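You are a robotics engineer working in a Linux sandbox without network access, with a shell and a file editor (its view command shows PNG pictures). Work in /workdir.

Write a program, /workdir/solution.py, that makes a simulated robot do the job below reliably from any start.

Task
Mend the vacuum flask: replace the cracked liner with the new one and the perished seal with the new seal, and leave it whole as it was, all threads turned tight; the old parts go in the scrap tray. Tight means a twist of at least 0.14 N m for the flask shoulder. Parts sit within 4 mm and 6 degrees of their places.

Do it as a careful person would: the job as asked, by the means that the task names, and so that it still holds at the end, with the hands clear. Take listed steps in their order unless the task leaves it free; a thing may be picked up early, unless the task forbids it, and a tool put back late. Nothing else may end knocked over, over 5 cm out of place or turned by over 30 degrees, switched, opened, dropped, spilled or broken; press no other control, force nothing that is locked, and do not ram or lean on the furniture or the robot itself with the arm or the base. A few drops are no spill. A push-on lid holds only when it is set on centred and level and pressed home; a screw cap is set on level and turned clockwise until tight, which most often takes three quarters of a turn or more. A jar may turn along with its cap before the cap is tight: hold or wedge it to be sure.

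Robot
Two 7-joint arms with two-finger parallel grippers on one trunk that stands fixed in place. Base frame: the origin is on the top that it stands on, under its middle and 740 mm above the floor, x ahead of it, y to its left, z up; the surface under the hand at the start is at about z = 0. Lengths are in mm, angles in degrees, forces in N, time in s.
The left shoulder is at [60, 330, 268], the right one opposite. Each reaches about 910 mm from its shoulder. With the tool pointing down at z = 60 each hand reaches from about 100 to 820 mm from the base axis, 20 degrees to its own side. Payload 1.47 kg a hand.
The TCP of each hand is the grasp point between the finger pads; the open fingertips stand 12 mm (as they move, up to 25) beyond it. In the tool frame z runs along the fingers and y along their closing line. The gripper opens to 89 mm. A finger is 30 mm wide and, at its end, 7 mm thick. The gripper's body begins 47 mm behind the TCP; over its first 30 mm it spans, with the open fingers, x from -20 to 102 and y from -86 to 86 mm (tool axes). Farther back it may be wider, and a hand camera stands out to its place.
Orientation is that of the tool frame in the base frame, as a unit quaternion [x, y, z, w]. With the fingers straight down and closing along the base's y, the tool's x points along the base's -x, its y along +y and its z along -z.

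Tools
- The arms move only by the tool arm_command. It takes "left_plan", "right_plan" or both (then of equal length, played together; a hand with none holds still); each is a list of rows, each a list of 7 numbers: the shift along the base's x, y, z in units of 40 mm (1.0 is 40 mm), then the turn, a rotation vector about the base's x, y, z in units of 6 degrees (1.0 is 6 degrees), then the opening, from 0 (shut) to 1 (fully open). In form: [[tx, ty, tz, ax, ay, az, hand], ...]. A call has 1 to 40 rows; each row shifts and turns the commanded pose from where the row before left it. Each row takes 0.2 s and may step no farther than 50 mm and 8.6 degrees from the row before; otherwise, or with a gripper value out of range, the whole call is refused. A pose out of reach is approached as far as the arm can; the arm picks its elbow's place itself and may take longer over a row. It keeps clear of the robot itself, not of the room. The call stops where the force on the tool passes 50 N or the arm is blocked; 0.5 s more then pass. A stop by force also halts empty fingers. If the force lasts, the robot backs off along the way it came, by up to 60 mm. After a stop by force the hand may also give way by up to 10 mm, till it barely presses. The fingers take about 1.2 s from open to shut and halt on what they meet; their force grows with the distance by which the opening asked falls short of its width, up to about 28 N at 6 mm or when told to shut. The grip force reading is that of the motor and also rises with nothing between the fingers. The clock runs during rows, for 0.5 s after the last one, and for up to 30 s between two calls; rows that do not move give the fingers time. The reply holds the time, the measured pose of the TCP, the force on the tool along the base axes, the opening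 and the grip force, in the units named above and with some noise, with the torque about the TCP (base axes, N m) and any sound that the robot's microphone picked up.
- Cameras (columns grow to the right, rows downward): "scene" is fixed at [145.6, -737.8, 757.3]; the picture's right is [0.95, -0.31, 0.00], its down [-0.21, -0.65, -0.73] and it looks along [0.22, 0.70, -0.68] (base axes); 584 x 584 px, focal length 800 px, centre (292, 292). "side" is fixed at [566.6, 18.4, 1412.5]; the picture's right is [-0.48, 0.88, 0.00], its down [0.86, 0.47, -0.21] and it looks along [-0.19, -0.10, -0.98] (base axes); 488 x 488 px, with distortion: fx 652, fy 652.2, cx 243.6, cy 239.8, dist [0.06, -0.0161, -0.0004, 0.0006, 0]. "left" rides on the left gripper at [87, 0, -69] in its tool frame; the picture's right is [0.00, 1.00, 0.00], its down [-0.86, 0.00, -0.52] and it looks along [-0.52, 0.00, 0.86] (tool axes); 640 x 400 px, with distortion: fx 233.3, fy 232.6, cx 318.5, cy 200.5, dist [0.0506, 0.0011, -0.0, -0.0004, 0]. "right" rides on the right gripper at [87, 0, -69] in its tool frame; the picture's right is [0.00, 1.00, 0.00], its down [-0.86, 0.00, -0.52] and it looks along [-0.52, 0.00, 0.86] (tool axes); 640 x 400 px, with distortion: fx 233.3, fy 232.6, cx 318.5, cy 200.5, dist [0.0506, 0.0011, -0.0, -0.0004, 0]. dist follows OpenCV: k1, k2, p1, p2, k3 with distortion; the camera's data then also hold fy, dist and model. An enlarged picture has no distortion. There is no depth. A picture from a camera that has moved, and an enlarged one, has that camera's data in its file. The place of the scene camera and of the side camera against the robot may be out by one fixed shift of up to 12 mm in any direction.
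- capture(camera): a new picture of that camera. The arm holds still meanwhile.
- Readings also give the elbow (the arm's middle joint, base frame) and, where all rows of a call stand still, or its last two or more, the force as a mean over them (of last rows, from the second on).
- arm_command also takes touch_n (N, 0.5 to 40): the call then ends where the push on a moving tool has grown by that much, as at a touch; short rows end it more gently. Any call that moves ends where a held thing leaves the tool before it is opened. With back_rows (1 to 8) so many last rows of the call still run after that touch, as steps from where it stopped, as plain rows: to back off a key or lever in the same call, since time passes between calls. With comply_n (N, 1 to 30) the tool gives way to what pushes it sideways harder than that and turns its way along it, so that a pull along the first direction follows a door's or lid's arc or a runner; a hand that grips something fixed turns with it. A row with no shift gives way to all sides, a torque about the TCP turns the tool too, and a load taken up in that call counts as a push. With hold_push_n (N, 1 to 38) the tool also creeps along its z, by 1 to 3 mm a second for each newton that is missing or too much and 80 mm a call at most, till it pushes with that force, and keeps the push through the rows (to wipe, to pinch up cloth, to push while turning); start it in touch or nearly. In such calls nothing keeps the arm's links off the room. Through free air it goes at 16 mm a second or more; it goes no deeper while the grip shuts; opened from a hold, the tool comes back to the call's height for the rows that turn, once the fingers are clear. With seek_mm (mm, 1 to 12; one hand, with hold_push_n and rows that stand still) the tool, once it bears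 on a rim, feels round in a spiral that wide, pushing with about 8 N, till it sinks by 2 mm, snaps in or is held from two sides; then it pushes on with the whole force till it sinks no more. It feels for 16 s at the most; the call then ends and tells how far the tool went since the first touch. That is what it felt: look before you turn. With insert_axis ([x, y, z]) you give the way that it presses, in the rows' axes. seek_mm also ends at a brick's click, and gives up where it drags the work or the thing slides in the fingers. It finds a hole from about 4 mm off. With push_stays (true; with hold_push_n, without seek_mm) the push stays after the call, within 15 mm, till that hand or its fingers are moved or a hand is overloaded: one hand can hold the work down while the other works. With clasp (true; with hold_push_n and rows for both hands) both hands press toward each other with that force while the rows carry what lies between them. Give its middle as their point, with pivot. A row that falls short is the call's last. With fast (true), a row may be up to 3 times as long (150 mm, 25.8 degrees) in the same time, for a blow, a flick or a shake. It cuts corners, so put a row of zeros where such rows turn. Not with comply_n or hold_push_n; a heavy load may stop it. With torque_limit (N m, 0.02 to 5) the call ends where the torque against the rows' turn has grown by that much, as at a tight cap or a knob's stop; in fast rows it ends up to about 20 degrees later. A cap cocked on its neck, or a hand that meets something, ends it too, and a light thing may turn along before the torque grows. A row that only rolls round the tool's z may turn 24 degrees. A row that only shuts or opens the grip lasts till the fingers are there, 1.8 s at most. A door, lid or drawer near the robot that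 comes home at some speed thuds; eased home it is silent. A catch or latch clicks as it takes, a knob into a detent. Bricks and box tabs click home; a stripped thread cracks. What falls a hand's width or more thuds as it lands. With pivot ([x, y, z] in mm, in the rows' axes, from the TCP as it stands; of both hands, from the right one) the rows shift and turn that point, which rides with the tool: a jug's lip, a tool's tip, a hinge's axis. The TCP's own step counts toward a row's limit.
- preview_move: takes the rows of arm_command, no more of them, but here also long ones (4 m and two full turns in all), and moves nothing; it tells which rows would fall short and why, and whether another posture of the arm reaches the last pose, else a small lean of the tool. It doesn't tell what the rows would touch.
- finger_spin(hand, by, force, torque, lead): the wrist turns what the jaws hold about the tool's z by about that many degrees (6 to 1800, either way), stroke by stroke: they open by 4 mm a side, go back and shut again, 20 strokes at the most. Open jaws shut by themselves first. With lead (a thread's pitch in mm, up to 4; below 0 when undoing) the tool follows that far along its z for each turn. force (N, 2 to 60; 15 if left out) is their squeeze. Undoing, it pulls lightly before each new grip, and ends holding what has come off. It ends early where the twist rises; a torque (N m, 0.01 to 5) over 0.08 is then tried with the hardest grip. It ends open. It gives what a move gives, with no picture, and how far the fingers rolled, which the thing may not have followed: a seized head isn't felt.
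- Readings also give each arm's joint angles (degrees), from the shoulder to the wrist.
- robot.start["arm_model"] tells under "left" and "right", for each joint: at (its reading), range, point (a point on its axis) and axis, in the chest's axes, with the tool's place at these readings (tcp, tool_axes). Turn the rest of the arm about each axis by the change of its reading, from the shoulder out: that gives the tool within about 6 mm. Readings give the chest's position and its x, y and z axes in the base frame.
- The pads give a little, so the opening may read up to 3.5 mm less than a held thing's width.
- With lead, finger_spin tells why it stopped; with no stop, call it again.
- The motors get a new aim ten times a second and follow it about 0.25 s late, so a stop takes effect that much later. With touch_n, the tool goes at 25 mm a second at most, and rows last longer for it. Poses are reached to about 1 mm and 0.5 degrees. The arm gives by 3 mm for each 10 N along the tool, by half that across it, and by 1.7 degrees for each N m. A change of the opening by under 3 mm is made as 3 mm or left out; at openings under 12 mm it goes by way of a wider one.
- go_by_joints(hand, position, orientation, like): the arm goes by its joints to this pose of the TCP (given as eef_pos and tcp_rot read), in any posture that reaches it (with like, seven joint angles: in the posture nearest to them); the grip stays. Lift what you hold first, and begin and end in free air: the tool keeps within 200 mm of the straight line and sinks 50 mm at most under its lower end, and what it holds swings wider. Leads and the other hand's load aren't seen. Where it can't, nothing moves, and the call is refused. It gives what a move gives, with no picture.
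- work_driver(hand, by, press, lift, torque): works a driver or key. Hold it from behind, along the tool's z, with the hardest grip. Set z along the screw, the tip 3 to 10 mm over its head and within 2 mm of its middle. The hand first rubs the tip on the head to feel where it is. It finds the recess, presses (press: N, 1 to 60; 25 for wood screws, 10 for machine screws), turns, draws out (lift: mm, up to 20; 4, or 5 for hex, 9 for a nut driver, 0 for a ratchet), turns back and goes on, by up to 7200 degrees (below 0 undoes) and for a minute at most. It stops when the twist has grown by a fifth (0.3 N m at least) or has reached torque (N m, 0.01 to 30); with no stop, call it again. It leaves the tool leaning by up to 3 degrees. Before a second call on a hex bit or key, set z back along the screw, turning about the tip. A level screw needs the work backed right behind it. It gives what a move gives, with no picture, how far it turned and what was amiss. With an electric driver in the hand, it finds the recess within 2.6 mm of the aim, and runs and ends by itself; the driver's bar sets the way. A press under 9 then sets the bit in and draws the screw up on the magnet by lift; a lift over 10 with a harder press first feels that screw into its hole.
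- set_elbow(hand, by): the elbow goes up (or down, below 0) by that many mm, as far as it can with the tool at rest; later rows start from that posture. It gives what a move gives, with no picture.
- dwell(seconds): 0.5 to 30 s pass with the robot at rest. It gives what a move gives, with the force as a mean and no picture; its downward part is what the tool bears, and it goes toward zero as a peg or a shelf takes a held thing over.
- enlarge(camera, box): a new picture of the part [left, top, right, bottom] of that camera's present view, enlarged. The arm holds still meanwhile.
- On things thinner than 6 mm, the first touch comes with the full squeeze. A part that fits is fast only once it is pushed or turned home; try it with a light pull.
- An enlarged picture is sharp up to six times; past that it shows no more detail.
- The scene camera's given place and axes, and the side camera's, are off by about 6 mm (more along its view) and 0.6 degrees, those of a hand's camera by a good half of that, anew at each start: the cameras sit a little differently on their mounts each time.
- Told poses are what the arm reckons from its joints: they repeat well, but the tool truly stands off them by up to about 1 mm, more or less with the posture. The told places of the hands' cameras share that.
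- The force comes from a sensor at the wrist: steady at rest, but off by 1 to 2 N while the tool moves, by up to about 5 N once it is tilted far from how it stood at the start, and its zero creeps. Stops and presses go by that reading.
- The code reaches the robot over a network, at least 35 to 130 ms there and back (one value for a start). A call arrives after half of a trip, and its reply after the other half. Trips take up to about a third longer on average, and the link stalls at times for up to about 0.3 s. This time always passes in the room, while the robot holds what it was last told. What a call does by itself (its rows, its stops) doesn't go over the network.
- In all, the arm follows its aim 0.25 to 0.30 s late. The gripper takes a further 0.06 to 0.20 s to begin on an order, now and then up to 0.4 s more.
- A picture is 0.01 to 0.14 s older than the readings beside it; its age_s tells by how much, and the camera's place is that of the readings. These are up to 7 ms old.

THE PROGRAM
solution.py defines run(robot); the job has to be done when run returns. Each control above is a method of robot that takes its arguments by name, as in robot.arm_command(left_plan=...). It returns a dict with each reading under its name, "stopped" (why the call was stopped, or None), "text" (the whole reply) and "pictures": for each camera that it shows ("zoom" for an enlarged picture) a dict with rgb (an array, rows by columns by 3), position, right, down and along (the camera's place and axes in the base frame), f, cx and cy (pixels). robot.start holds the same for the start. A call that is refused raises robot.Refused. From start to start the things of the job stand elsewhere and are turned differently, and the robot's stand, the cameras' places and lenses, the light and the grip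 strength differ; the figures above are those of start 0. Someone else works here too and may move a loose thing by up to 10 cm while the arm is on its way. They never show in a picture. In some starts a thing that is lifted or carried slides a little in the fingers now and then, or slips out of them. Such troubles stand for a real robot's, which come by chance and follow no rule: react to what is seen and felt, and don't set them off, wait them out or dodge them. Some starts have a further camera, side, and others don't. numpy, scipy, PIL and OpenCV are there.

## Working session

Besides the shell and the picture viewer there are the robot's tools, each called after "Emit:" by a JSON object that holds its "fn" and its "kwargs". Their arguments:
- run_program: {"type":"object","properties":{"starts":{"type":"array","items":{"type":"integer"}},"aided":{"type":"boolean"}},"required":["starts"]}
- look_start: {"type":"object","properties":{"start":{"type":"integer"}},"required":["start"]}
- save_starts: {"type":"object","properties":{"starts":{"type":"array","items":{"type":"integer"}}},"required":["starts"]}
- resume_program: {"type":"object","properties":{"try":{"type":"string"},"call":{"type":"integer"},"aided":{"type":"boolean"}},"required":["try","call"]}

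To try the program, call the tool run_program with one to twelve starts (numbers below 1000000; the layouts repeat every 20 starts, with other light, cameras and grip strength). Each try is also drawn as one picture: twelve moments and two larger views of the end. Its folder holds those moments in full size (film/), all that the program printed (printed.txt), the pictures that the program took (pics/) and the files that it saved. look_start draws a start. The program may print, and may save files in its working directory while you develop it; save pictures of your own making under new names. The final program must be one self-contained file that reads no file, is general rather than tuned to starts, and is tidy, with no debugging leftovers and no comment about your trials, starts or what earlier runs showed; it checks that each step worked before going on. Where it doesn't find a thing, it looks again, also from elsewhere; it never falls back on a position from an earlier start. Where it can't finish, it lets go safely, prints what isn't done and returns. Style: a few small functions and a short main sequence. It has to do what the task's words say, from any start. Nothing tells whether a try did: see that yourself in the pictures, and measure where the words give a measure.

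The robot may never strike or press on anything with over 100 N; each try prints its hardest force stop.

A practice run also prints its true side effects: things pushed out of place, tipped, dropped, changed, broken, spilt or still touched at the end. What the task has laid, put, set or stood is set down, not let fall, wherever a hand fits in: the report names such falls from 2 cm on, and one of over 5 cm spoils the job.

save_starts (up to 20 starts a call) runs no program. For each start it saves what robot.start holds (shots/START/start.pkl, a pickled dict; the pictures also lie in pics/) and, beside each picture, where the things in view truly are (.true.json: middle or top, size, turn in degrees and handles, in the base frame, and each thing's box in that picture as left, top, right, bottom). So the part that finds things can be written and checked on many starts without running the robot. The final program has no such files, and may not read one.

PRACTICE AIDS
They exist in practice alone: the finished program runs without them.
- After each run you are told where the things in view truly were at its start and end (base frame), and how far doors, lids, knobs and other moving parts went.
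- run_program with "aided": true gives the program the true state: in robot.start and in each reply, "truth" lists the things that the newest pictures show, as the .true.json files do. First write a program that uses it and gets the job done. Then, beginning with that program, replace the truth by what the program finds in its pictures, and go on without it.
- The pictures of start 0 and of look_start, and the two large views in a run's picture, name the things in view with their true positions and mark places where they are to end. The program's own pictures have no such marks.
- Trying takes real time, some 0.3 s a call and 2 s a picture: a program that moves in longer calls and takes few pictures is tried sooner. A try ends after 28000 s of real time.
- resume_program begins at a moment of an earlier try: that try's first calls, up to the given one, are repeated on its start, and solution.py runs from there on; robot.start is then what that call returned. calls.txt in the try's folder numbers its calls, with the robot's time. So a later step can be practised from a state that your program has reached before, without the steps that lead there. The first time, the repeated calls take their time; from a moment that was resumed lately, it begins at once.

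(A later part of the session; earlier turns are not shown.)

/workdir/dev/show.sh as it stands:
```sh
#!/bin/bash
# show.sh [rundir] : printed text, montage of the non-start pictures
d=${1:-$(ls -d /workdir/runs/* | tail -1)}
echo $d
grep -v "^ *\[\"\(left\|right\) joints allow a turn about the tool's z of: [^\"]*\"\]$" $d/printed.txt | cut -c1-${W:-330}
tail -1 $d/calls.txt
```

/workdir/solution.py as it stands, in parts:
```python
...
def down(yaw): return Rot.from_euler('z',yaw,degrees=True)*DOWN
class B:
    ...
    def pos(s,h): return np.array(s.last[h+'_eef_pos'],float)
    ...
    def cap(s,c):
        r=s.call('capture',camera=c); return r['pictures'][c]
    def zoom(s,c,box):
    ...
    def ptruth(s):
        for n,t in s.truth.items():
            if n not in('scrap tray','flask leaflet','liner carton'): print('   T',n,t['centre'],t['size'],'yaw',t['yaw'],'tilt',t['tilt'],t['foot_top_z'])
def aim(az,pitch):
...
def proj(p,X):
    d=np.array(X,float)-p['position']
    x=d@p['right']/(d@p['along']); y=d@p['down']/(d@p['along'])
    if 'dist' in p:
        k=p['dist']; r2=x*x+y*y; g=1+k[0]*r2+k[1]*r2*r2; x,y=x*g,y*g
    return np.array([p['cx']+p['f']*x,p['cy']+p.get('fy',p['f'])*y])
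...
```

View /workdir/v/z1.png

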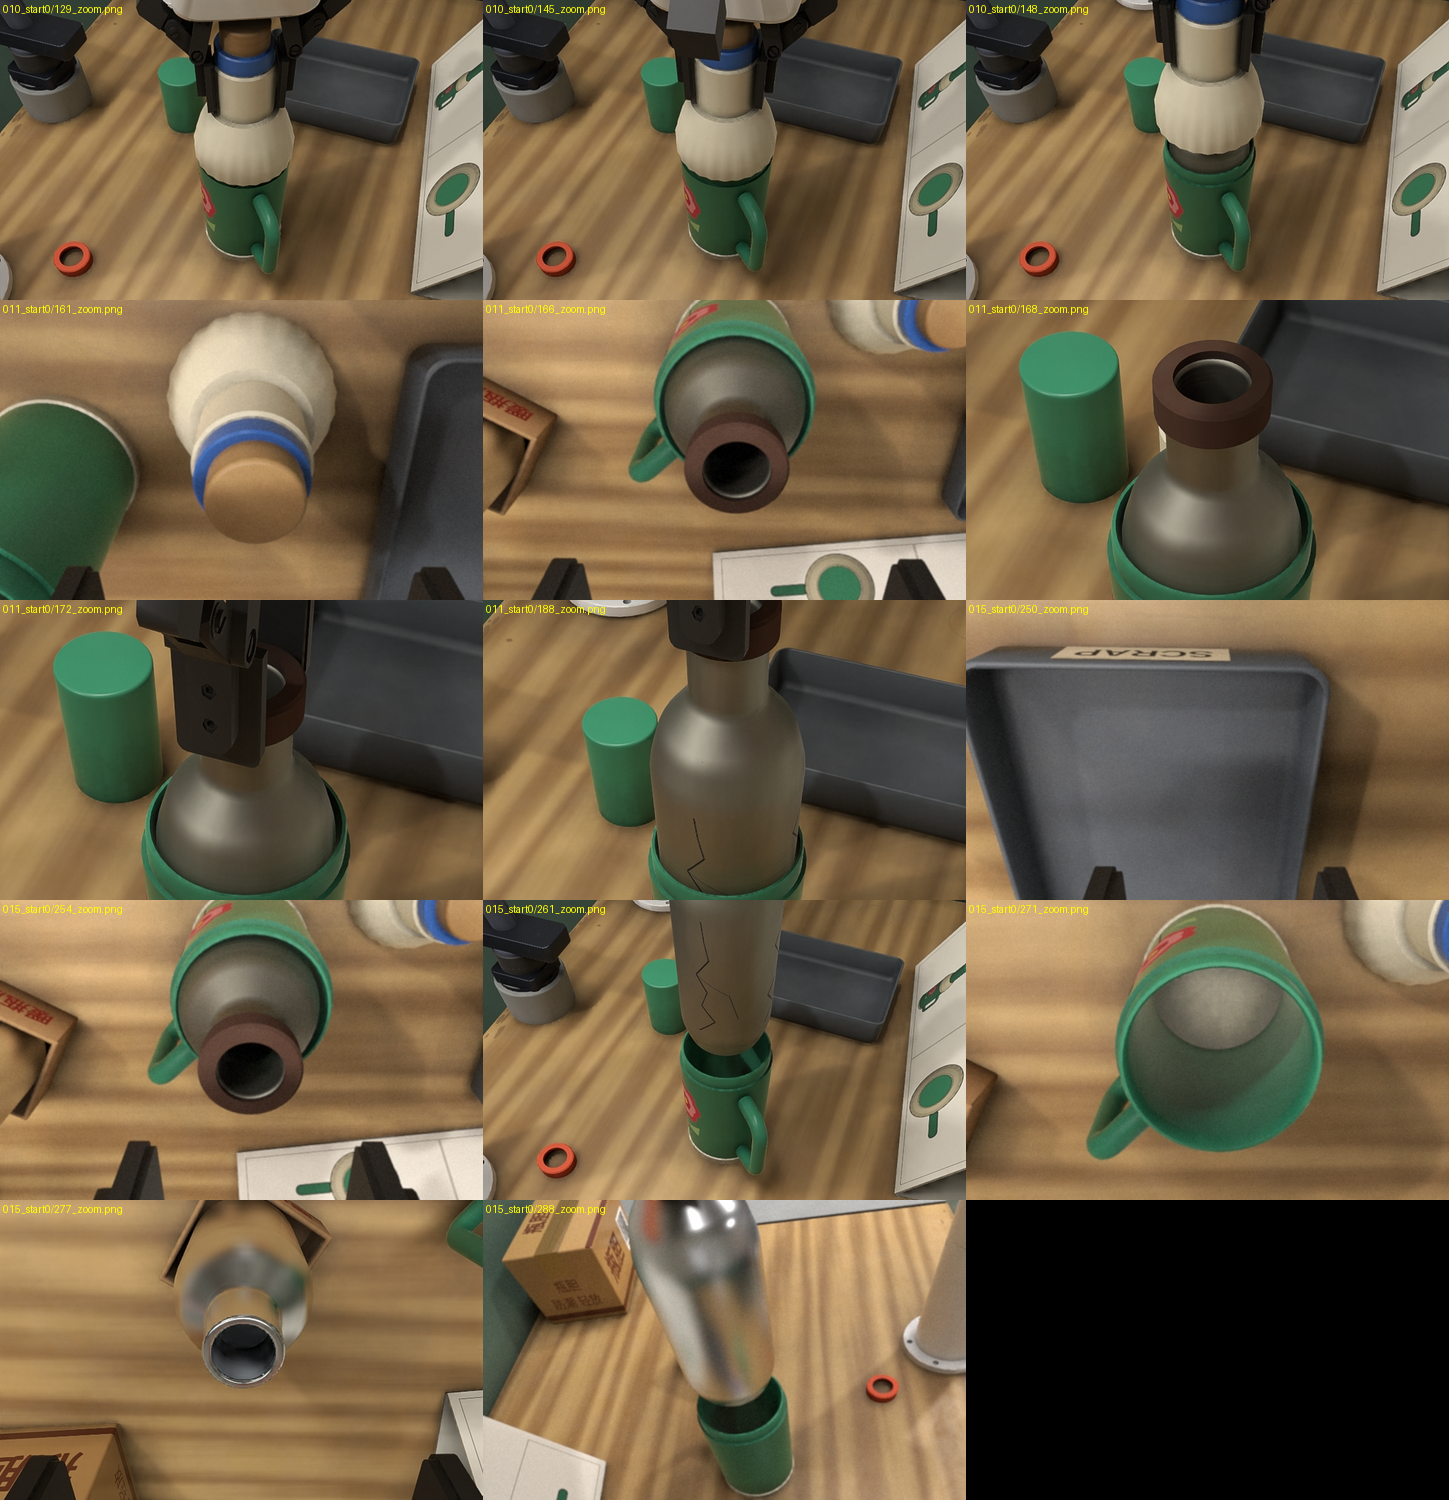

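View /workdir/v/z2.png

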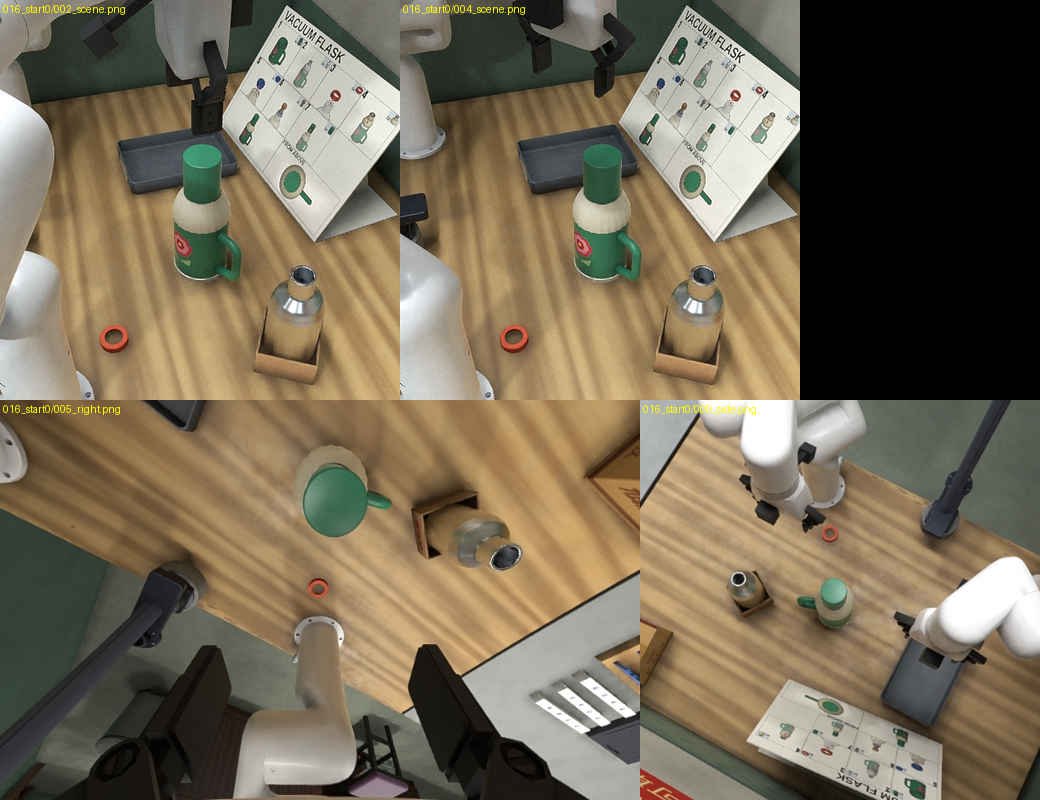

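```bash
cd /workdir; for r in 007 008 009; do sed -n '/^def run/,$p' runs/${r}_start0/solution.py; W=230 dev/show.sh runs/${r}_start0 | sed 's/q=\[[^]]*\]//; s/j=\[[^]]*\]//' | head -48; done
```

```text
def run(robot):
    b=B(robot); h='left'
    c=np.array([349,-133,0.])
    b.op[h]=0
    for i in range(4):
        b.by(h,[0,0,2],tail=3,tag='pull'); b.cap('right'); b.ptruth()
    zoom_at(b,'right',c+[0,0,130],300)
runs/007_start0
[pull] t=57.7 left p=[348.4, -133.0, 200.1]  F=[0.55, -0.18, 12.35] M=[-0.02, -0.07, -0.01] w=50.8 g=27.1  stop=None
   T flask body [361.0, -156.0, 68.0] [146.0, 95.0, 135.0] yaw -62.0 tilt 0 [0.0, 135.0]
   T new liner [419.0, -347.0, 96.0] [78.0, 78.0, 185.0] yaw -122.0 tilt 0 [4.0, 189.0]
   T new seal [169.0, -246.0, 6.0] [44.0, 44.0, 12.0] yaw 30.0 tilt 0 [0.0, 12.0]
   T pouring ring [349.0, -134.0, 214.0] [47.0, 47.0, 20.0] yaw -102.0 tilt 0 [204.0, 224.0]
   T cork stopper [349.0, -134.0, 210.0] [38.0, 38.0, 58.0] yaw -102.0 tilt 0 [181.0, 239.0]
   T flask cover [200.0, 29.0, 36.0] [59.0, 59.0, 72.0] yaw -68.0 tilt 0 [0.0, 72.0]
   T flask shoulder [349.0, -134.0, 169.0] [94.0, 94.0, 86.0] yaw -102.0 tilt 0 [126.0, 212.0]
   T spares carton [683.0, -580.0, 60.0] [220.0, 150.0, 120.0] yaw -86.0 tilt 0 [0.0, 120.0]
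[pull] t=59.2 left p=[348.4, -133.0, 200.1]  F=[0.28, -0.77, 9.84] M=[-0.03, -0.09, 0.02] w=50.8 g=26.6  stop=None
   T flask body [361.0, -156.0, 68.0] [146.0, 95.0, 135.0] yaw -62.0 tilt 0 [0.0, 135.0]
   T new liner [419.0, -347.0, 96.0] [78.0, 78.0, 185.0] yaw -122.0 tilt 0 [4.0, 189.0]
   T new seal [169.0, -246.0, 6.0] [44.0, 44.0, 12.0] yaw 30.0 tilt 0 [0.0, 12.0]
   T pouring ring [349.0, -134.0, 214.0] [47.0, 47.0, 20.0] yaw -102.0 tilt 0 [204.0, 224.0]
   T cork stopper [349.0, -134.0, 210.0] [38.0, 38.0, 58.0] yaw -102.0 tilt 0 [181.0, 239.0]
   T flask cover [200.0, 29.0, 36.0] [59.0, 59.0, 72.0] yaw -68.0 tilt 0 [0.0, 72.0]
   T flask shoulder [349.0, -134.0, 169.0] [94.0, 94.0, 86.0] yaw -102.0 tilt 0 [126.0, 212.0]
   T spares carton [683.0, -580.0, 60.0] [220.0, 150.0, 120.0] yaw -86.0 tilt 0 [0.0, 120.0]
[pull] t=60.7 left p=[348.4, -132.9, 200.1]  F=[1.01, -1.82, 6.64] M=[-0.14, -0.1, 0.04] w=50.8 g=27.1  stop=None
   T flask body [360.0, -156.0, 68.0] [146.0, 95.0, 135.0] yaw -62.0 tilt 0 [0.0, 135.0]
   T new liner [419.0, -347.0, 96.0] [78.0, 78.0, 185.0] yaw -122.0 tilt 0 [4.0, 189.0]
   T new seal [169.0, -246.0, 6.0] [44.0, 44.0, 12.0] yaw 30.0 tilt 0 [0.0, 12.0]
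   T pouring ring [349.0, -134.0, 214.0] [47.0, 47.0, 20.0] yaw -102.0 tilt 0 [204.0, 224.0]
   T cork stopper [349.0, -133.0, 210.0] [38.0, 38.0, 58.0] yaw -102.0 tilt 0 [181.0, 239.0]
   T flask cover [200.0, 29.0, 36.0] [59.0, 59.0, 72.0] yaw -68.0 tilt 0 [0.0, 72.0]
   T flask shoulder [349.0, -134.0, 169.0] [94.0, 94.0, 86.0] yaw -102.0 tilt 0 [126.0, 212.0]
   T spares carton [683.0, -580.0, 60.0] [220.0, 150.0, 120.0] yaw -86.0 tilt 0 [0.0, 120.0]
[pull] t=62.2 left p=[347.9, -132.2, 199.9]  F=[1.15, -1.88, 3.93] M=[-0.18, -0.12, 0.02] w=50.8 g=26.5  stop=None
   T flask body [360.0, -155.0, 68.0] [146.0, 95.0, 135.0] yaw -62.0 tilt 0 [0.0, 135.0]
   T new liner [419.0, -347.0, 96.0] [78.0, 78.0, 185.0] yaw -122.0 tilt 0 [4.0, 189.0]
   T new seal [169.0, -246.0, 6.0] [44.0, 44.0, 12.0] yaw 30.0 tilt 0 [0.0, 12.0]
   T pouring ring [348.0, -133.0, 214.0] [47.0, 47.0, 20.0] yaw -102.0 tilt 0 [204.0, 224.0]
   T cork stopper [348.0, -133.0, 210.0] [38.0, 38.0, 58.0] yaw -102.0 tilt 0 [181.0, 239.0]
   T flask cover [200.0, 29.0, 36.0] [59.0, 59.0, 72.0] yaw -68.0 tilt 0 [0.0, 72.0]
   T flask shoulder [348.0, -133.0, 169.0] [94.0, 94.0, 86.0] yaw -102.0 tilt 0 [126.0, 212.0]
   T spares carton [683.0, -580.0, 60.0] [220.0, 150.0, 120.0] yaw -86.0 tilt 0 [0.0, 120.0]
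57 62.5 s enlarge
def run(robot):
    b=B(robot); h='left'
    c=np.array([349,-133,0.])
    b.op[h]=0
    for i in range(5):
        rel(b,h,[0,0,3],tail=3,tag='pull'); b.cap('right'); pt(b,'flask body','flask shoulder')
    zoom_at(b,'right',c+[0,0,130],300)
runs/008_start0
[pull] t=63.9 left p=[346.7, -130.7, 200.0]  F=[0.75, -1.36, 0.32] M=[-0.19, -0.12, 0.01] w=50.8 g=27.0  stop=None
   T flask body [359.0, -154.0, 68.0] yaw -62.0 tilt 0 [0.0, 135.0]
   T flask shoulder [347.0, -131.0, 169.0] yaw -102.0 tilt 0 [126.0, 212.0]
[pull] t=65.4 left p=[346.4, -130.5, 201.4]  F=[0.1, -0.12, -4.02] M=[0.03, 0.01, 0.01] w=50.8 g=26.5  stop=None
   T flask body [359.0, -153.0, 69.0] yaw -62.0 tilt 0 [1.0, 137.0]
   T flask shoulder [347.0, -131.0, 170.0] yaw -102.0 tilt 0 [127.0, 214.0]
[pull] t=66.9 left p=[346.5, -130.4, 204.8]  F=[0.25, 0.01, -4.16] M=[0.0, 0.04, 0.01] w=50.8 g=26.4  stop=None
   T flask body [358.0, -152.0, 72.0] yaw -62.0 tilt 0 [4.0, 140.0]
   T flask shoulder [347.0, -131.0, 174.0] yaw -102.0 tilt 0 [130.0, 217.0]
[pull] t=68.4 left p=[347.2, -130.3, 209.0]  F=[-0.07, -0.08, -4.31] M=[0.02, 0.0, 0.01] w=50.8 g=26.9  stop=None
   T flask body [359.0, -152.0, 76.0] yaw -62.0 tilt 0 [8.0, 144.0]
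   T flask shoulder [347.0, -131.0, 178.0] yaw -102.0 tilt 0 [134.0, 222.0]
[pull] t=69.9 left p=[347.0, -130.1, 211.8]  F=[0.18, 0.0, -4.03] M=[0.02, 0.03, -0.01] w=50.8 g=26.8  stop=None
   T flask body [359.0, -152.0, 79.0] yaw -62.0 tilt 0 [11.0, 147.0]
   T flask shoulder [347.0, -131.0, 181.0] yaw -102.0 tilt 0 [137.0, 224.0]
69 70.1 s enlarge
def run(robot):
    b=B(robot); h='left'
    c=np.array([347,-130.5,0.])
    b.op[h]=0
    rel(b,h,[0,0,-14],n=4,touch_n=4.5,tag='down')
    b.grip(h,0.75)
    rel(b,h,yaw=-312,n=13,tail=2)
    b.move(h,[c[0],c[1],200],down(-20),tail=2)
    b.grip(h,0.0)
    for i in range(7):
        rel(b,h,yaw=45,n=3,hold_push_n=6,tag='turn')
        z=b.pos(h)[2]
        rel(b,h,[0,0,10],n=2,tail=3,tag='pull'); b.cap('right'); pt(b,'flask body','flask shoulder')
        if b.last['left_mean force'][2]>-2.5: break
        rel(b,h,[0,0,-12],n=3,touch_n=4.5,tag='down')
    zoom_at(b,'right',c+[0,0,130],300)
runs/009_start0
[down] t=72.0 left p=[347.2, -130.4, 200.3]  F=[0.1, 0.0, -2.0] M=[-0.04, 0.0, 0.0] w=50.8 g=26.4  stop=stopped in row 4 (left hand): the force on the tool 
       ["left joints allow a turn about the tool's z of: [350.0, -10.0]", "stopped in row 4 (left hand): the force on the tool changed by as much as was asked; the commanded pose now lies on the row's line, as far along as the too
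[grip] t=73.6 left p=[347.2, -130.4, 200.2]  F=[-0.02, 0.06, -0.06] M=[0.0, 0.01, 0.01] w=67.2 g=0.2  stop=None
[rel] t=77.2 left p=[346.7, -130.4, 200.4]  F=[0.15, 0.06, 0.11] M=[-0.02, -0.02, 0.01] w=67.2 g=0.0  stop=None
[move] t=78.4 left p=[347.2, -130.1, 199.4]  F=[0.11, -0.16, 0.41] M=[0.04, 0.04, 0.0] w=67.2 g=0.1  stop=None
[grip] t=80.2 left p=[347.1, -130.1, 200.0]  F=[0.2, -0.11, 0.42] M=[0.0, 0.03, 0.0] w=51.2 g=27.4  stop=None
[turn] t=81.4 left p=[347.3, -131.1, 200.5]  F=[-1.6, 2.9, 8.3] M=[0.2, 0.13, -0.03] w=51.2 g=28.1  stop=None
[pull] t=83.0 left p=[347.0, -130.8, 203.8]  F=[0.07, -0.07, -3.98] M=[0.03, 0.0, 0.0] w=51.2 g=27.3  stop=None
   T flask body [359.0, -153.0, 71.0] yaw -61.0 tilt 0 [3.0, 139.0]
   T flask shoulder [347.0, -131.0, 173.0] yaw -57.0 tilt 0 [130.0, 216.0]
[down] t=84.4 left p=[347.4, -131.4, 200.3]  F=[-0.3, 0.7, -0.1] M=[0.04, 0.04, 0.01] w=51.2 g=27.7  stop=stopped in row 3 (left hand): the force on the too
       ["left joints allow a turn about the tool's z of: [80.0, -280.0]", "stopped in row 3 (left hand): the force on the tool changed by as much as was asked; the commanded pose now lies on the row's line, as far along as the too
[turn] t=85.6 left p=[347.2, -131.0, 200.5]  F=[-1.3, 0.4, 6.8] M=[0.17, -0.08, -0.02] w=51.2 g=27.2  stop=None
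[pull] t=87.2 left p=[347.0, -130.7, 204.2]  F=[0.06, 0.15, -3.95] M=[0.01, 0.01, 0.0] w=51.2 g=27.0  stop=None
   T flask body [359.0, -152.0, 71.0] yaw -60.0 tilt 0 [3.0, 139.0]
   T flask shoulder [347.0, -131.0, 173.0] yaw -12.0 tilt 0 [130.0, 217.0]
[down] t=88.7 left p=[347.4, -131.3, 200.8]  F=[-0.3, 0.4, 0.0] M=[-0.01, 0.03, 0.0] w=51.2 g=27.1  stop=stopped in row 3 (left hand): the force on the t
       ["left joints allow a turn about the tool's z of: [130.0, -230.0]", "stopped in row 3 (left hand): the force on the tool changed by as much as was asked; the commanded pose now lies on the row's line, as far along as the to
[turn] t=89.9 left p=[347.4, -131.3, 201.0]  F=[-2.7, 1.3, 9.1] M=[0.19, 0.12, -0.01] w=51.2 g=27.4  stop=None
[pull] t=91.6 left p=[346.6, -129.6, 203.6]  F=[0.01, -0.19, -3.99] M=[0.06, 0.01, 0.01] w=51.2 g=26.9  stop=None
   T flask body [360.0, -152.0, 70.0] yaw -59.0 tilt 0 [2.0, 138.0]
   T flask shoulder [347.0, -130.0, 172.0] yaw 33.0 tilt 0 [129.0, 216.0]
[down] t=93.0 left p=[347.3, -130.8, 201.3]  F=[-0.3, 0.0, -0.7] M=[-0.01, -0.05, 0.0] w=51.2 g=27.6  stop=stopped in row 3 (left hand): the force on the t
       ["left joints allow a turn about the tool's z of: [170.0, -190.0]", "stopped in row 3 (left hand): the force on the tool changed by as much as was asked; the commanded pose now lies on the row's line, as far along as the to
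[turn] t=94.2 left p=[347.4, -132.2, 201.4]  F=[-1.2, -0.4, 8.0] M=[0.09, -0.15, -0.03] w=51.2 g=27.1  stop=None
[pull] t=95.8 left p=[347.2, -130.4, 204.2]  F=[0.09, -0.13, -4.26] M=[0.05, 0.02, 0.0] w=51.2 g=27.2  stop=None
   T flask body [360.0, -152.0, 70.0] yaw -57.0 tilt 1 [2.0, 139.0]
   T flask shoulder [347.0, -131.0, 173.0] yaw 78.0 tilt 1 [129.0, 217.0]
[down] t=97.2 left p=[347.4, -131.1, 201.9]  F=[-0.4, -0.5, -0.2] M=[0.03, -0.05, -0.01] w=51.2 g=27.5  stop=stopped in row 3 (left hand): the force on the t
       ["left joints allow a turn about the tool's z of: [220.0, -140.0]", "stopped in row 3 (left hand): the force on the tool changed by as much as was asked; the commanded pose now lies on the row's line, as far along as the to
[turn] t=98.4 left p=[347.9, -132.3, 201.9]  F=[-0.5, -1.3, 6.6] M=[0.17, -0.1, -0.01] w=50.8 g=26.9  stop=None
[pull] t=100.0 left p=[346.8, -130.1, 205.5]  F=[0.11, -0.29, -4.29] M=[0.06, 0.03, 0.0] w=50.8 g=27.4  stop=None
   T flask body [362.0, -151.0, 71.0] yaw -54.0 tilt 0 [3.0, 139.0]
   T flask shoulder [347.0, -130.0, 174.0] yaw 123.0 tilt 0 [131.0, 218.0]
[down] t=101.5 left p=[346.9, -130.7, 201.9]  F=[-0.3, 0.5, -0.3] M=[0.09, 0.0, 0.01] w=50.8 g=26.8  stop=stopped in row 3 (left hand): the force on the tool 
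       ["left joints allow a turn about the tool's z of: [260.0, -100.0]", "stopped in row 3 (left hand): the force on the tool changed by as much as was asked; the commanded pose now lies on the row's line, as far along as the to
[turn] t=102.7 left p=[347.7, -131.3, 202.1]  F=[-0.2, 2.3, 7.7] M=[0.23, 0.12, -0.02] w=50.8 g=27.0  stop=None
[pull] t=104.3 left p=[347.2, -130.6, 205.2]  F=[0.1, -0.11, -4.16] M=[0.02, 0.04, 0.01] w=50.8 g=27.2  stop=None
   T flask body [362.0, -151.0, 71.0] yaw -53.0 tilt 0 [3.0, 138.0]
   T flask shoulder [347.0, -131.0, 174.0] yaw 168.0 tilt 0 [131.0, 218.0]
[down] t=105.7 left p=[347.5, -131.3, 202.3]  F=[-0.5, 0.5, -0.3] M=[0.03, 0.05, 0.0] w=50.8 g=27.2  stop=stopped in row 3 (left hand): the force on the too
       ["left joints allow a turn about the tool's z of: [310.0, -50.0]", "stopped in row 3 (left hand): the force on the tool changed by as much as was asked; the commanded pose now lies on the row's line, as far along as the too
[turn] t=106.9 left p=[347.7, -130.9, 202.5]  F=[-0.4, 2.0, 7.9] M=[0.23, 0.1, -0.02] w=50.8 g=27.6  stop=None
[pull] t=108.5 left p=[346.9, -130.0, 205.5]  F=[-0.02, -0.12, -4.09] M=[0.05, 0.01, 0.0] w=50.8 g=27.4  stop=None
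   T flask body [363.0, -150.0, 70.0] yaw -52.0 tilt 0 [3.0, 138.0]
   T flask shoulder [347.0, -130.0, 174.0] yaw -146.0 tilt 0 [131.0, 218.0]
[down] t=109.9 left p=[347.5, -131.0, 202.7]  F=[-0.4, -0.2, -0.2] M=[-0.04, -0.02, 0.0] w=50.8 g=27.0  stop=stopped in row 3 (left hand): the force on the 
```

```bash
cd /workdir; cat > dev/p0_head.py <<'E'
"""Mend the vacuum flask: new liner, new seal, old parts into the scrap tray.

Lengths are in mm, angles in degrees, forces in N, twists in N m.
"""
from dataclasses import dataclass

import cv2
import numpy as np
from scipy import ndimage
from scipy.optimize import least_squares
from scipy.spatial.transform import Rotation

OPEN = 88.8          # the gripper's full opening
MAX_ROLL = 130.0     # how far the hand may turn from facing away from its shoulder
CLEAR_Z = 300.0      # empty fingers pass over everything on the table at this height


class Unfinished(Exception):
    """A step could not be done or confirmed."""


def wrap(angle):
    return (angle + 180.0) % 360.0 - 180.0


def unit(angle):
    angle = np.radians(angle)
    return np.stack([np.cos(angle), np.sin(angle)], axis=-1)


def fingers_down(heading):
    """Tool orientation with the fingers down and the camera sticking out toward heading."""
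    return Rotation.from_euler("xz", [180.0, heading], degrees=True)


E
cat > dev/p1_arm.py <<'E'
class Arm:
    """One arm. Its roll is the hand's heading against the line from the shoulder to the hand."""

    def __init__(self, robot, side):
        self.robot, self.side = robot, side
        self.base = np.array(robot.start["arm_model"][side]["point"][0][:2])
        self.opening = OPEN
        self.read(robot.start)

    def read(self, reply):
        def get(name):
            return reply[f"{self.side}_{name}"]
        self.pos = np.array(get("eef_pos"), float)
        self.rot = Rotation.from_quat(get("tcp_rot"))
        self.push = reply.get(f"{self.side}_mean force", get("force"))[2]
        self.twist = get("moment")[2]
        self.width, self.squeeze = get("width"), get("grip_force")

    def call(self, control, **arguments):
        reply = getattr(self.robot, control)(**arguments)
        self.read(reply)
        return reply

    def bearing(self, xy):
        return np.degrees(np.arctan2(xy[1] - self.base[1], xy[0] - self.base[0]))

    @property
    def roll(self):
        x, y, _ = self.rot.apply([1, 0, 0])
        return wrap(np.degrees(np.arctan2(y, x)) - self.bearing(self.pos))

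    def reaches(self, xy, z):
        """Whether the hand gets there with its fingers down, neither cramped nor stretched."""
        farthest = np.sqrt(max(630.0 ** 2 - (z - 21.0) ** 2, 0.0)) + 76.0
        return 205.0 <= np.linalg.norm(xy - self.base) <= farthest

    def row(self, shift=(0, 0, 0), turn=(0, 0, 0)):
        return [*np.divide(shift, 40.0), *np.divide(turn, 6.0), min(self.opening / OPEN, 1.0)]

    def play(self, rows, **options):
        """Runs the rows; returns why they were stopped, or None."""
        for first in range(0, len(rows), 40):
            plan = {f"{self.side}_plan": rows[first:first + 40]}
            stopped = self.call("arm_command", **plan, **options)["stopped"]
            if stopped:
                return stopped
        return None

    def rest(self, rows=3):
        self.play([self.row()] * rows)

    def grip(self, opening):
        self.opening = opening
        self.rest()

    def move(self, xy=None, z=None, roll=None, step=40.0, **options):
        """A straight move that also keeps the fingers plumb; returns why it was stopped."""
        goal = np.r_[self.pos[:2] if xy is None else xy, self.pos[2] if z is None else z]
        start = self.bearing(self.pos) + self.roll
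        end = start if roll is None else self.bearing(goal) + roll
        count = int(max(np.linalg.norm(goal - self.pos) / step, abs(end - start) / 8.0)) + 1
        turns = [self.rot] + [fingers_down(h) for h in np.linspace(start, end, count + 1)[1:]]
        rows = [self.row((goal - self.pos) / count, (b * a.inv()).as_rotvec(degrees=True))
                for a, b in zip(turns, turns[1:])]
        return self.play(rows + [self.row()] * 2, **options)

    def go(self, xy=None, z=None, roll=None, step=40.0):
        """A move through free air, corrected once if it ends wide of its goal."""
        xy = self.pos[:2] if xy is None else xy
        z = self.pos[2] if z is None else z
        for _ in range(3):
            self.move(xy, z, roll, step)
            miss = np.linalg.norm(self.pos - np.r_[xy, z])
            if miss < 0.7:
                break
        if miss > 3.0:
            raise Unfinished(f"the {self.side} hand could not get to its goal")

    def lower(self, z, touch=3.0, step=5.0):
        """Goes straight down to z; returns True if it touched something on the way."""
        count = int(abs(self.pos[2] - z) / step) + 1
        rows = [self.row((0, 0, (z - self.pos[2]) / count))] * count
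        return bool(self.play(rows + [self.row()] * 2, touch_n=touch))

    def lift(self, by, step=10.0):
        count = int(abs(by) / step) + 1
        return self.play([self.row((0, 0, by / count))] * count + [self.row()] * 3)

    def turn(self, by, step=20.0, lead_in=0, **options):
        """Rolls the hand about the fingers' line, counter-clockwise seen from above."""
        count = int(abs(by) / step) + 1
        rows = [self.row()] * lead_in + [self.row(turn=(0, 0, by / count))] * count
        return self.play(rows, **options)

    def ease(self):
        """Takes back the give of the arm until it no longer presses down."""
        for _ in range(6):
            if self.push < 2.0:
                break
            self.lift(0.3 * self.push)

    def swing_to(self, xy, z, roll=0.0, pitch=0.0):
        """Goes by the joints to a pose in free air, ending with the elbow straight above."""
        mirror = 1.0 if self.side == "left" else -1.0
        bearing = self.bearing(xy)
        rot = fingers_down(bearing + roll) * Rotation.from_euler("y", pitch, degrees=True)
        self.call("go_by_joints", hand=self.side, position=[*map(float, xy), float(z)],
                  orientation=list(rot.as_quat()),
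                  like=[-mirror * bearing, -10.0, 0.0, 80.0, 0.0, 100.0, mirror * roll])

    def park(self):
        """Stands the arm up over its own foot, out of the other arm's way."""
        self.swing_to(self.base + [360.0, 0.0], 740.0, pitch=40.0)


E
cat > dev/p3_job.py <<'E'
@dataclass
class Part:
    """A round, upright part: its shape, how it is gripped and where it stands now."""
    name: str
    height: float
    radius: float
    width: float         # between the fingers
    depth: float         # of the grasp point under the part's top
    foot: float          # height of its underside
    xy: np.ndarray = None

    @property
    def top(self):
        return self.foot + self.height

    @property
    def grasp(self):
        return self.top - self.depth


class Job:
    def __init__(self, robot):
        self.right, self.left = Arm(robot, "right"), Arm(robot, "left")
        self.arm = self.right
        self.body = Part("flask body", 135, 47, 0, 0, 0)
        self.cover = Part("flask cover", 72, 30, 59, 25, 171)
        self.shoulder = Part("flask shoulder", 113, 47, 51, 38, 123)
        self.old_seal = Part("perished seal", 12, 22, 44, -1, 186)
        self.old_liner = Part("cracked liner", 185, 39, 36, 6, 10)
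        self.new_seal = Part("new seal", 12, 22, 44, -13, 0)
        self.new_liner = Part("new liner", 185, 39, 36, 6, 4)
        self.parts = [self.body, self.cover, self.shoulder, self.old_seal, self.old_liner, self.new_seal, self.new_liner]
        self.held = None
        self.calibrated = set()

    # --- truth stand-ins -------------------------------------------------
    def survey(self):
        arm = self.arm
        self.left.park()
        arm.swing_to(np.array([300., -250.]), 450)
        T = arm.robot.T
        for xy, roll in (((300, -250), 0), ((330, -250), 120), ((330, 50), 110), ((420, 50), 0)):
            arm.go(np.array(xy, float), 450, roll, step=48)
            arm.robot.tag = 'survey'
            arm.call('capture', camera=arm.side)
        for part in self.parts:
            n = part.name if part in (self.new_seal, self.new_liner) else 'flask cover'
            part.xy = np.array(T[n]['centre'][:2], float)
        self.tray = np.array(T['scrap tray']['centre'][:2], float)
        self.clutter = np.zeros((280, 180), bool)
        t = T['flask leaflet']
        d = GRID - t['centre'][:2]
        self.clutter |= (abs(d @ unit(t['yaw'])) < 210) & (abs(d @ unit(t['yaw'] + 90)) < 97)
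        t = T['flask body']
        self.clutter |= np.linalg.norm(GRID - self.body.xy - 80 * unit(t['yaw']), axis=-1) < 20

    def snap(self, part, tag, xyz=None):
        arm = self.arm
        arm.robot.tag = f'{tag}:{part.name}'
        pic = arm.call('capture', camera=arm.side)['pictures'][arm.side]
        n = part.name
        T = arm.robot.T
        seen = n in arm.robot.now
        t = T[n]
        xy = np.array(t['centre'][:2], float)
        if part is self.body:
            xy -= 25.3 * unit(t['yaw'])
        if xyz is None:
            xyz = np.r_[xy, part.top]
        d = xyz - pic['position']; dep = d @ pic['along']
        u = np.array([pic['cx'] + pic['f'] * (d @ pic['right']) / dep, pic['cy'] + pic['f'] * (d @ pic['down']) / dep])
        h = max(34, pic['f'] * ((50 if part is self.body else 30) + 14) / dep)
        lo = np.clip(u - [1.6 * h, h], 0, [640 - 3.2 * h, 400 - 2 * h])
        arm.call('enlarge', camera=arm.side, box=[int(v) for v in (*lo, *(lo + [3.2 * h, 2 * h]))])
        return xy if seen else None

    def measure(self, part):
        return self.snap(part, 'look')

    def check_hold(self, part):
        arm = self.arm
        self.snap(part, 'held', arm.pos + [0, 0, part.depth])
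        t = arm.robot.T[part.name]
        d = arm.rot.inv().apply(np.r_[t['centre'][:2], t['foot_top_z'][0] + part.height - part.depth] - arm.pos)
        print(f'   HOLD {part.name} off={np.round(d, 1)} tilt={t["tilt"]} w={arm.width} g={arm.squeeze} F={arm.push}')

    def calibrate(self, part):
        arm = self.arm
        self.calibrated.add(arm.side)
        rolls = self.free_rolls(part.xy)
        for roll, up, off in ((rolls[0], 60, 0), (0.5 * (rolls[0] + rolls[-1]), 150, 50), (rolls[-1], 60, 0)):
            arm.go(z=max(arm.pos[2], part.top + up))
            arm.go(part.xy - off * unit(arm.bearing(part.xy) + roll), part.top + up, roll)
            self.snap(part, 'cal')

    # --- room -------------------------------------------------------------
    def room(self, z, without=()):
        """Distance from each cell of the table to the nearest thing that stands higher than z."""
        taken = self.clutter.copy() if z < 260 else np.zeros_like(self.clutter)
        discs = [((0, 0), 45), (self.left.base, 65), (self.right.base, 65)]
        discs += [(p.xy, p.radius) for p in self.parts if p.top > z and p not in without and p is not self.held]
        for xy, radius in discs:
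            taken |= np.linalg.norm(GRID - xy, axis=-1) < radius
        if z < 35:
            taken |= np.all(abs(GRID - self.tray) < [115, 75], axis=-1)
        return ndimage.distance_transform_edt(~taken) * CELL

    def roomiest_roll(self, xy, z):
        """The roll, near the present one, at which the hand has room with its grasp point there."""
        arm, rolls = self.arm, np.arange(-120, 121, 10)
        ahead = unit(arm.bearing(xy) + rolls)
        aside = ahead[:, ::-1] * [-1, 1]
        room = self.room(z + 40)
        gaps = [at(room, xy + x * ahead + y * aside) for x, y in HAND_OUTLINE]
        return rolls[np.argmax(np.minimum(np.min(gaps, axis=0), 45) - 0.03 * abs(rolls))]

    def free_rolls(self, xy):
        """The longest run of rolls through which the hand's camera clears the mast."""
        rolls = np.arange(-MAX_ROLL, MAX_ROLL + 1, 5)
        runs, _ = ndimage.label(np.linalg.norm(xy + 100 * unit(self.arm.bearing(xy) + rolls), axis=-1) > 90)
        return rolls[runs == np.argmax(np.bincount(runs)[1:]) + 1]

    def parking_spot(self):
        """A bare spot near the flask with room all round for the hand."""
        room = self.room(0)
        outward = GRID - self.right.base
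        far = np.linalg.norm(outward, axis=-1)
        wrist = at(self.room(170), GRID - 110 * outward / far[..., None])
        score = np.minimum(room, 115) + np.minimum(wrist, 60) - 0.1 * np.linalg.norm(GRID - self.body.xy, axis=-1)
        score[(far < 250) | (far > 580) | (GRID[..., 0] < 120) | (GRID[..., 1] < -520)] = -np.inf
        best = np.unravel_index(np.argmax(score), score.shape)
        print('   spot', GRID[best], 'room', room[best], wrist[best])
        return GRID[best]

    # --- handling ---------------------------------------------------------
    def use_arm_for(self, *places):
        """Makes an arm that reaches all these (xy, z) places the working one."""
        able = [arm for arm in (self.right, self.left) if all(arm.reaches(*place) for place in places)]
        if not able:
            raise Unfinished("no arm reaches the parts")
        if able[0] is not self.arm:
            self.arm.go(z=CLEAR_Z + 60)
            self.arm.park()
            self.arm = able[0]
            self.arm.swing_to(places[0][0], CLEAR_Z + 60)

    def travel(self, xy, z, roll):
        """Up until fingers and load clear what stands on the way, across, and down to z."""
        arm = self.arm
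        hang = 25 if self.held is None else max(25, self.held.height - self.held.depth)
        way = np.linspace(arm.pos[:2], xy, 30)
        tops = [p.top for p in self.parts if p is not self.held and np.linalg.norm(way - p.xy, axis=-1).min() < p.radius + 110]
        high = max(z, max(tops + [50]) + hang + 15)
        if np.linalg.norm(arm.pos[:2] - xy) > 8:
            if arm.pos[2] < high - 2:
                arm.go(z=high, step=30)
            arm.go(xy, high, roll, step=35)
        arm.go(xy, z, roll, step=30)

    def find(self, part):
        """Hovers over the part and measures where it stands."""
        arm = self.arm
        for _ in range(4):
            self.travel(part.xy, part.top + 60, self.roomiest_roll(part.xy, part.grasp))
            if arm.side not in self.calibrated:
                self.calibrate(part)
                continue
            xy = self.measure(part)
            if xy is None:
                raise Unfinished(f"the {part.name} was not found")
            shift = xy - part.xy
            if np.linalg.norm(shift) > 3:
                print('   MOVED', part.name, shift)
            for other in self.parts:
                if other is not part and np.linalg.norm(other.xy - part.xy) < 15:
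                    other.xy = other.xy + shift
            part.xy = xy
            if np.linalg.norm(shift) < 12:
                return
        raise Unfinished(f"the {part.name} was not found")

    def straddle(self, part):
        """Brings the open fingers down on both sides of the part."""
        arm = self.arm
        for _ in range(4):
            arm.opening = OPEN
            self.find(part)
            arm.opening = part.width + 20
            arm.go(part.xy, part.top + 32)
            if not arm.lower(part.grasp):
                return
            arm.lift(30)
        raise Unfinished(f"the fingers could not get round the {part.name}")

    def take(self, part, squeeze_to=0.0):
        arm = self.arm
        for _ in range(4):
            self.straddle(part)
            arm.grip(squeeze_to)
            if self.has(part):
                arm.lift(15, step=5)
            if self.has(part):
                self.held = part
                self.check_hold(part)
                return
            arm.grip(part.width + 20)
        raise Unfinished(f"the {part.name} could not be picked up")

    def has(self, part):
        if part.height < 20:
            return self.arm.squeeze > 1.0
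        return abs(self.arm.width - part.width) < 4 and self.arm.squeeze > 8

    def carry(self, xy, foot, clear):
        """Brings the held part over its goal, its underside just over the height clear."""
        part = self.held
        hang = part.height - part.depth
        self.travel(xy, clear + hang + 12, self.roomiest_roll(xy, foot + hang))
        self.check_hold(part)
        if not self.has(part):
            raise Unfinished(f"the {part.name} was lost")

    def seat(self, foot, touch=2.5):
        """Lowers the held part till it rests; returns how far over the height foot that is."""
        arm, part = self.arm, self.held
        z = foot + part.height - part.depth
        if not arm.lower(z + 6, touch):
            arm.lower(z - 10, touch, step=2)
        print('   seat', part.name, 'over by', round(arm.pos[2] - z, 1), 'F', arm.push)
        return arm.pos[2] - z

    def let_go(self, foot):
        arm, part = self.arm, self.held
        part.xy, part.foot, self.held = arm.pos[:2].copy(), foot, None
        arm.grip(part.width + 16)
        arm.go(z=part.top + 60, step=20)
        arm.grip(OPEN)
        self.snap(part, 'put')

    def put(self, xy, foot, clear):
        self.carry(xy, foot, clear)
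        self.seat(foot)
        self.let_go(foot)

    # --- steps ------------------------------------------------------------
    def take_cover_off(self):
        self.take(self.cover)
        self.arm.lift(65, step=15)
        self.put(self.parking_spot(), 0, 0)

    def regrip(self, xy, roll):
        arm = self.arm
        arm.grip(self.shoulder.width + 12)
        arm.turn(roll - arm.roll, step=23)
        arm.go(xy)
        arm.grip(0)

    def unscrew(self):
        arm, shoulder = self.arm, self.shoulder
        self.straddle(shoulder)
        rolls = self.free_rolls(shoulder.xy)
        turned = 0
        xy = shoulder.xy
        while turned < 1500:
            self.regrip(xy, rolls[0])
            span = rolls[-1] - rolls[0]
            if turned == 0:
                arm.turn(20, step=4, lead_in=6, hold_push_n=28)
                arm.turn(span - 20, hold_push_n=18)
            else:
                arm.turn(span, lead_in=3, hold_push_n=18)
            turned += span
            arm.ease()
            if turned > 600:
                arm.lift(8, step=4)
                if arm.push > -2.4:
                    break
                arm.lower(arm.pos[2] - 12, touch=4.5, step=3)
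        else:
            raise Unfinished("the shoulder did not come off")
        self.held = shoulder
        self.check_hold(shoulder)
        arm.lift(70, step=10)
        self.put(self.parking_spot(), 0, 0)

    def tray_spots(self):
        return self.tray + [45, -15], self.tray + [-50, -12]

    def scrap_seal(self):
        seal, spot = self.old_seal, self.tray_spots()[0]
        self.use_arm_for((seal.xy, 260), (spot, 100))
        arm = self.arm
        opening = 42.3
        for _ in range(12):
            self.straddle(seal)
            empty = arm.push
            arm.grip(opening)
            arm.lift(4, step=2)
            print('   SEAL ask', opening, 'w', arm.width, 'g', arm.squeeze, 'F', arm.push - empty)
            if arm.squeeze > 10 or arm.push < empty - 1.2:
                arm.lift(-4, step=2)
                opening += 0.4
            else:
                arm.lift(23, step=4)
                print('   SEAL up w', arm.width, 'g', arm.squeeze, 'F', arm.push - empty)
                arm.grip(36)
                if self.has(seal):
                    break
                opening -= 0.3
            arm.grip(64)
        else:
            raise Unfinished("the perished seal did not come off")
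        self.held = seal
        self.check_hold(seal)
        self.carry(spot, 4, 35)
        arm.lower(20, touch=1.5, step=3)
        self.let_go(4)

    def scrap_liner(self):
        liner, spot = self.old_liner, self.tray_spots()[1]
        self.use_arm_for((liner.xy, 330), (spot, 230))
        self.take(liner)
        self.arm.lift(125, step=15)
        self.put(spot, 4, 35)

    def fit_liner(self):
        liner = self.new_liner
        self.use_arm_for((liner.xy, 260), (self.body.xy, 330))
        self.find(self.body)
        self.take(liner)
        self.arm.lift(45, step=15)
        self.put(self.body.xy, 10, 135)

    def fit_seal(self):
        seal = self.new_seal
        self.use_arm_for((seal.xy, 25), (self.body.xy, 260))
        self.find(self.new_liner)
        self.take(seal, 39)
        self.carry(self.new_liner.xy, 186, 195)
        self.seat(192, touch=1.0)
        self.let_go(186)

    def screw_on(self):
        shoulder = self.shoulder
        self.use_arm_for((shoulder.xy, 300), (self.body.xy, 300))
        arm = self.arm
        self.find(self.body)
        self.take(shoulder)
        rolls = self.free_rolls(self.body.xy)
        self.carry(self.body.xy, 129, 198)
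        self.seat(129)
        xy = self.body.xy
        for _ in range(8):
            stopped = arm.turn(rolls[0] - arm.roll, step=10, lead_in=4, hold_push_n=24, torque_limit=0.17)
            print('   SCREW', arm.pos, arm.twist, arm.roll, stopped and stopped[:90])
            arm.rest()
            print('   SCREW rest', arm.twist, arm.push)
            arm.ease()
            if stopped:
                break
            self.regrip(xy, rolls[-1])
        self.let_go(123)

    def put_cover_on(self):
        self.find(self.shoulder)
        self.take(self.cover)
        self.put(self.shoulder.xy, 171, 236)

    def finish(self):
        self.arm.go(z=400)
        self.arm.call('capture', camera=self.arm.side)


CELL = 5.0
GRID = np.stack(np.meshgrid(np.arange(-100, 800, CELL), np.arange(-750, 650, CELL)), axis=-1)
HAND_OUTLINE = [(102, 20), (102, -20), (70, 0), (0, 86), (0, -86), (25, 60), (25, -60), (-25, 60), (-25, -60), (-55, 0)]


def at(field, xy):
    """The values of a field over GRID at these points."""
    cell = np.clip(np.rint((xy - GRID[0, 0]) / CELL).astype(int), 0, np.array(field.shape[::-1]) - 1)
    return field[cell[..., 1], cell[..., 0]]


def run(robot):
    job = Job(robot)
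    for step in (job.survey, job.take_cover_off, job.unscrew, job.scrap_seal, job.scrap_liner,
                 job.fit_liner, job.fit_seal, job.screw_on, job.put_cover_on, job.finish):
        print('STEP', step.__name__)
        try:
            step()
        except Unfinished as why:
            print('Not done:', why)
            return
E
sed -i 's/^@dataclass$/@dataclass(eq=False)/' dev/p3_job.py
cat > dev/dbg.py <<'E'


import pickle as _pk, time as _time
_run = run
class _Spy:
    def __init__(s, robot):
        s._r = robot; s.start = robot.start; s.Refused = robot.Refused; s.T = {}; s.now = set(); s.tag = ''; s.log = []; s.n = 0; s.t0 = _time.time()
        s._truth(robot.start)
    def _truth(s, r):
        ts = [t for t in r.get('truth') or [] if 'centre' in t]
        s.now = {t['name'] for t in ts}
        for t in ts:
            o = s.T.get(t['name'])
            if o is None or max(abs(a - b) for a, b in zip(o['centre'], t['centre'])) > 1.5 or abs(o['tilt'] - t['tilt']) > 1 or abs(wrap(o['yaw'] - t['yaw'])) > 2:
                print('      T', t['name'], t['centre'], 'yaw', t['yaw'], 'tilt', t['tilt'], t['foot_top_z'])
            s.T[t['name']] = t
    def __getattr__(s, name):
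        f = getattr(s._r, name)
        def g(**k):
            try:
                r = f(**k)
            except s.Refused as e:
                print('REFUSED', name, e); raise
            s.n += 1
            h = k.get('hand') or k.get('camera') or ('left' if 'left_plan' in k else 'right')
            if h not in ('left', 'right'): h = 'right'
            opts = {a: b for a, b in k.items() if not a.endswith('_plan') and a not in ('hand', 'camera', 'orientation', 'like', 'position')}
            rows = k.get(h + '_plan')
            if r.get('pictures'):
                p = list(r['pictures'].values())[0]
                s.log.append(dict(n=s.n, tag=s.tag, kind=name, side=h, pos=r[h + '_eef_pos'], rot=r[h + '_tcp_rot'], width=r[h + '_width'],
                                  pic={a: b for a, b in p.items() if a != 'rgb'}, truth=r.get('truth')))
                print(f"{s.n:4d} {r['clock']:6.1f} {h[0]} {name} {s.tag}")
                s._truth(r)
            elif h + '_eef_pos' in r:
                x = Rotation.from_quat(r[h + '_tcp_rot']).apply([1, 0, 0])
                print(f"{s.n:4d} {r['clock']:6.1f} {h[0]} {len(rows) if rows else name} {opts or ''} p={r[h + '_eef_pos']} h={np.degrees(np.arctan2(x[1], x[0])):.0f} F={r.get(h + '_mean force', r[h + '_force'])} M={r[h + '_moment']} w={r[h + '_width']} g={r[h + '_grip_force']} j={[round(v) for v in r[h + '_joint angles']]}" + (' STOP ' + r['stopped'][:110] if r['stopped'] else ''))
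            extra = [l for l in r['text'].split('\n') if l.strip() and not l.startswith(('left_', 'right_', 'chest', 'clock', 'left joints', 'right joints', 'stopped in'))]
            if extra and not r.get('pictures'): print('      NOTE', extra)
            return r
        return g
def run(robot):
    np.set_printoptions(precision=1, suppress=True, linewidth=160)
    spy = _Spy(robot)
    try:
        _run(spy)
    finally:
        _pk.dump(spy.log, open('log.pkl', 'wb'))
        print('FINAL', {n: (t['centre'], t['yaw'], t['tilt']) for n, t in spy.T.items()})
        print('REAL', round(_time.time() - spy.t0))
E
cat dev/p0_head.py dev/p1_arm.py dev/p3_job.py dev/dbg.py > solution.py; python3 -c "
import solution as s, numpy as np
print(s.fingers_down(180).as_quat(), s.fingers_down(30).apply([1,0,0]), (s.fingers_down(0)*s.Rotation.from_euler('y',40,degrees=True)).apply([0,0,1]), s.GRID.shape)"
```

```text
[6.12323400e-17 1.00000000e+00 6.12323400e-17 3.74939946e-33] [0.8660254 0.5       0.       ] [ 6.42787610e-01 -9.38133875e-17 -7.66044443e-01] (280, 180, 2)
```

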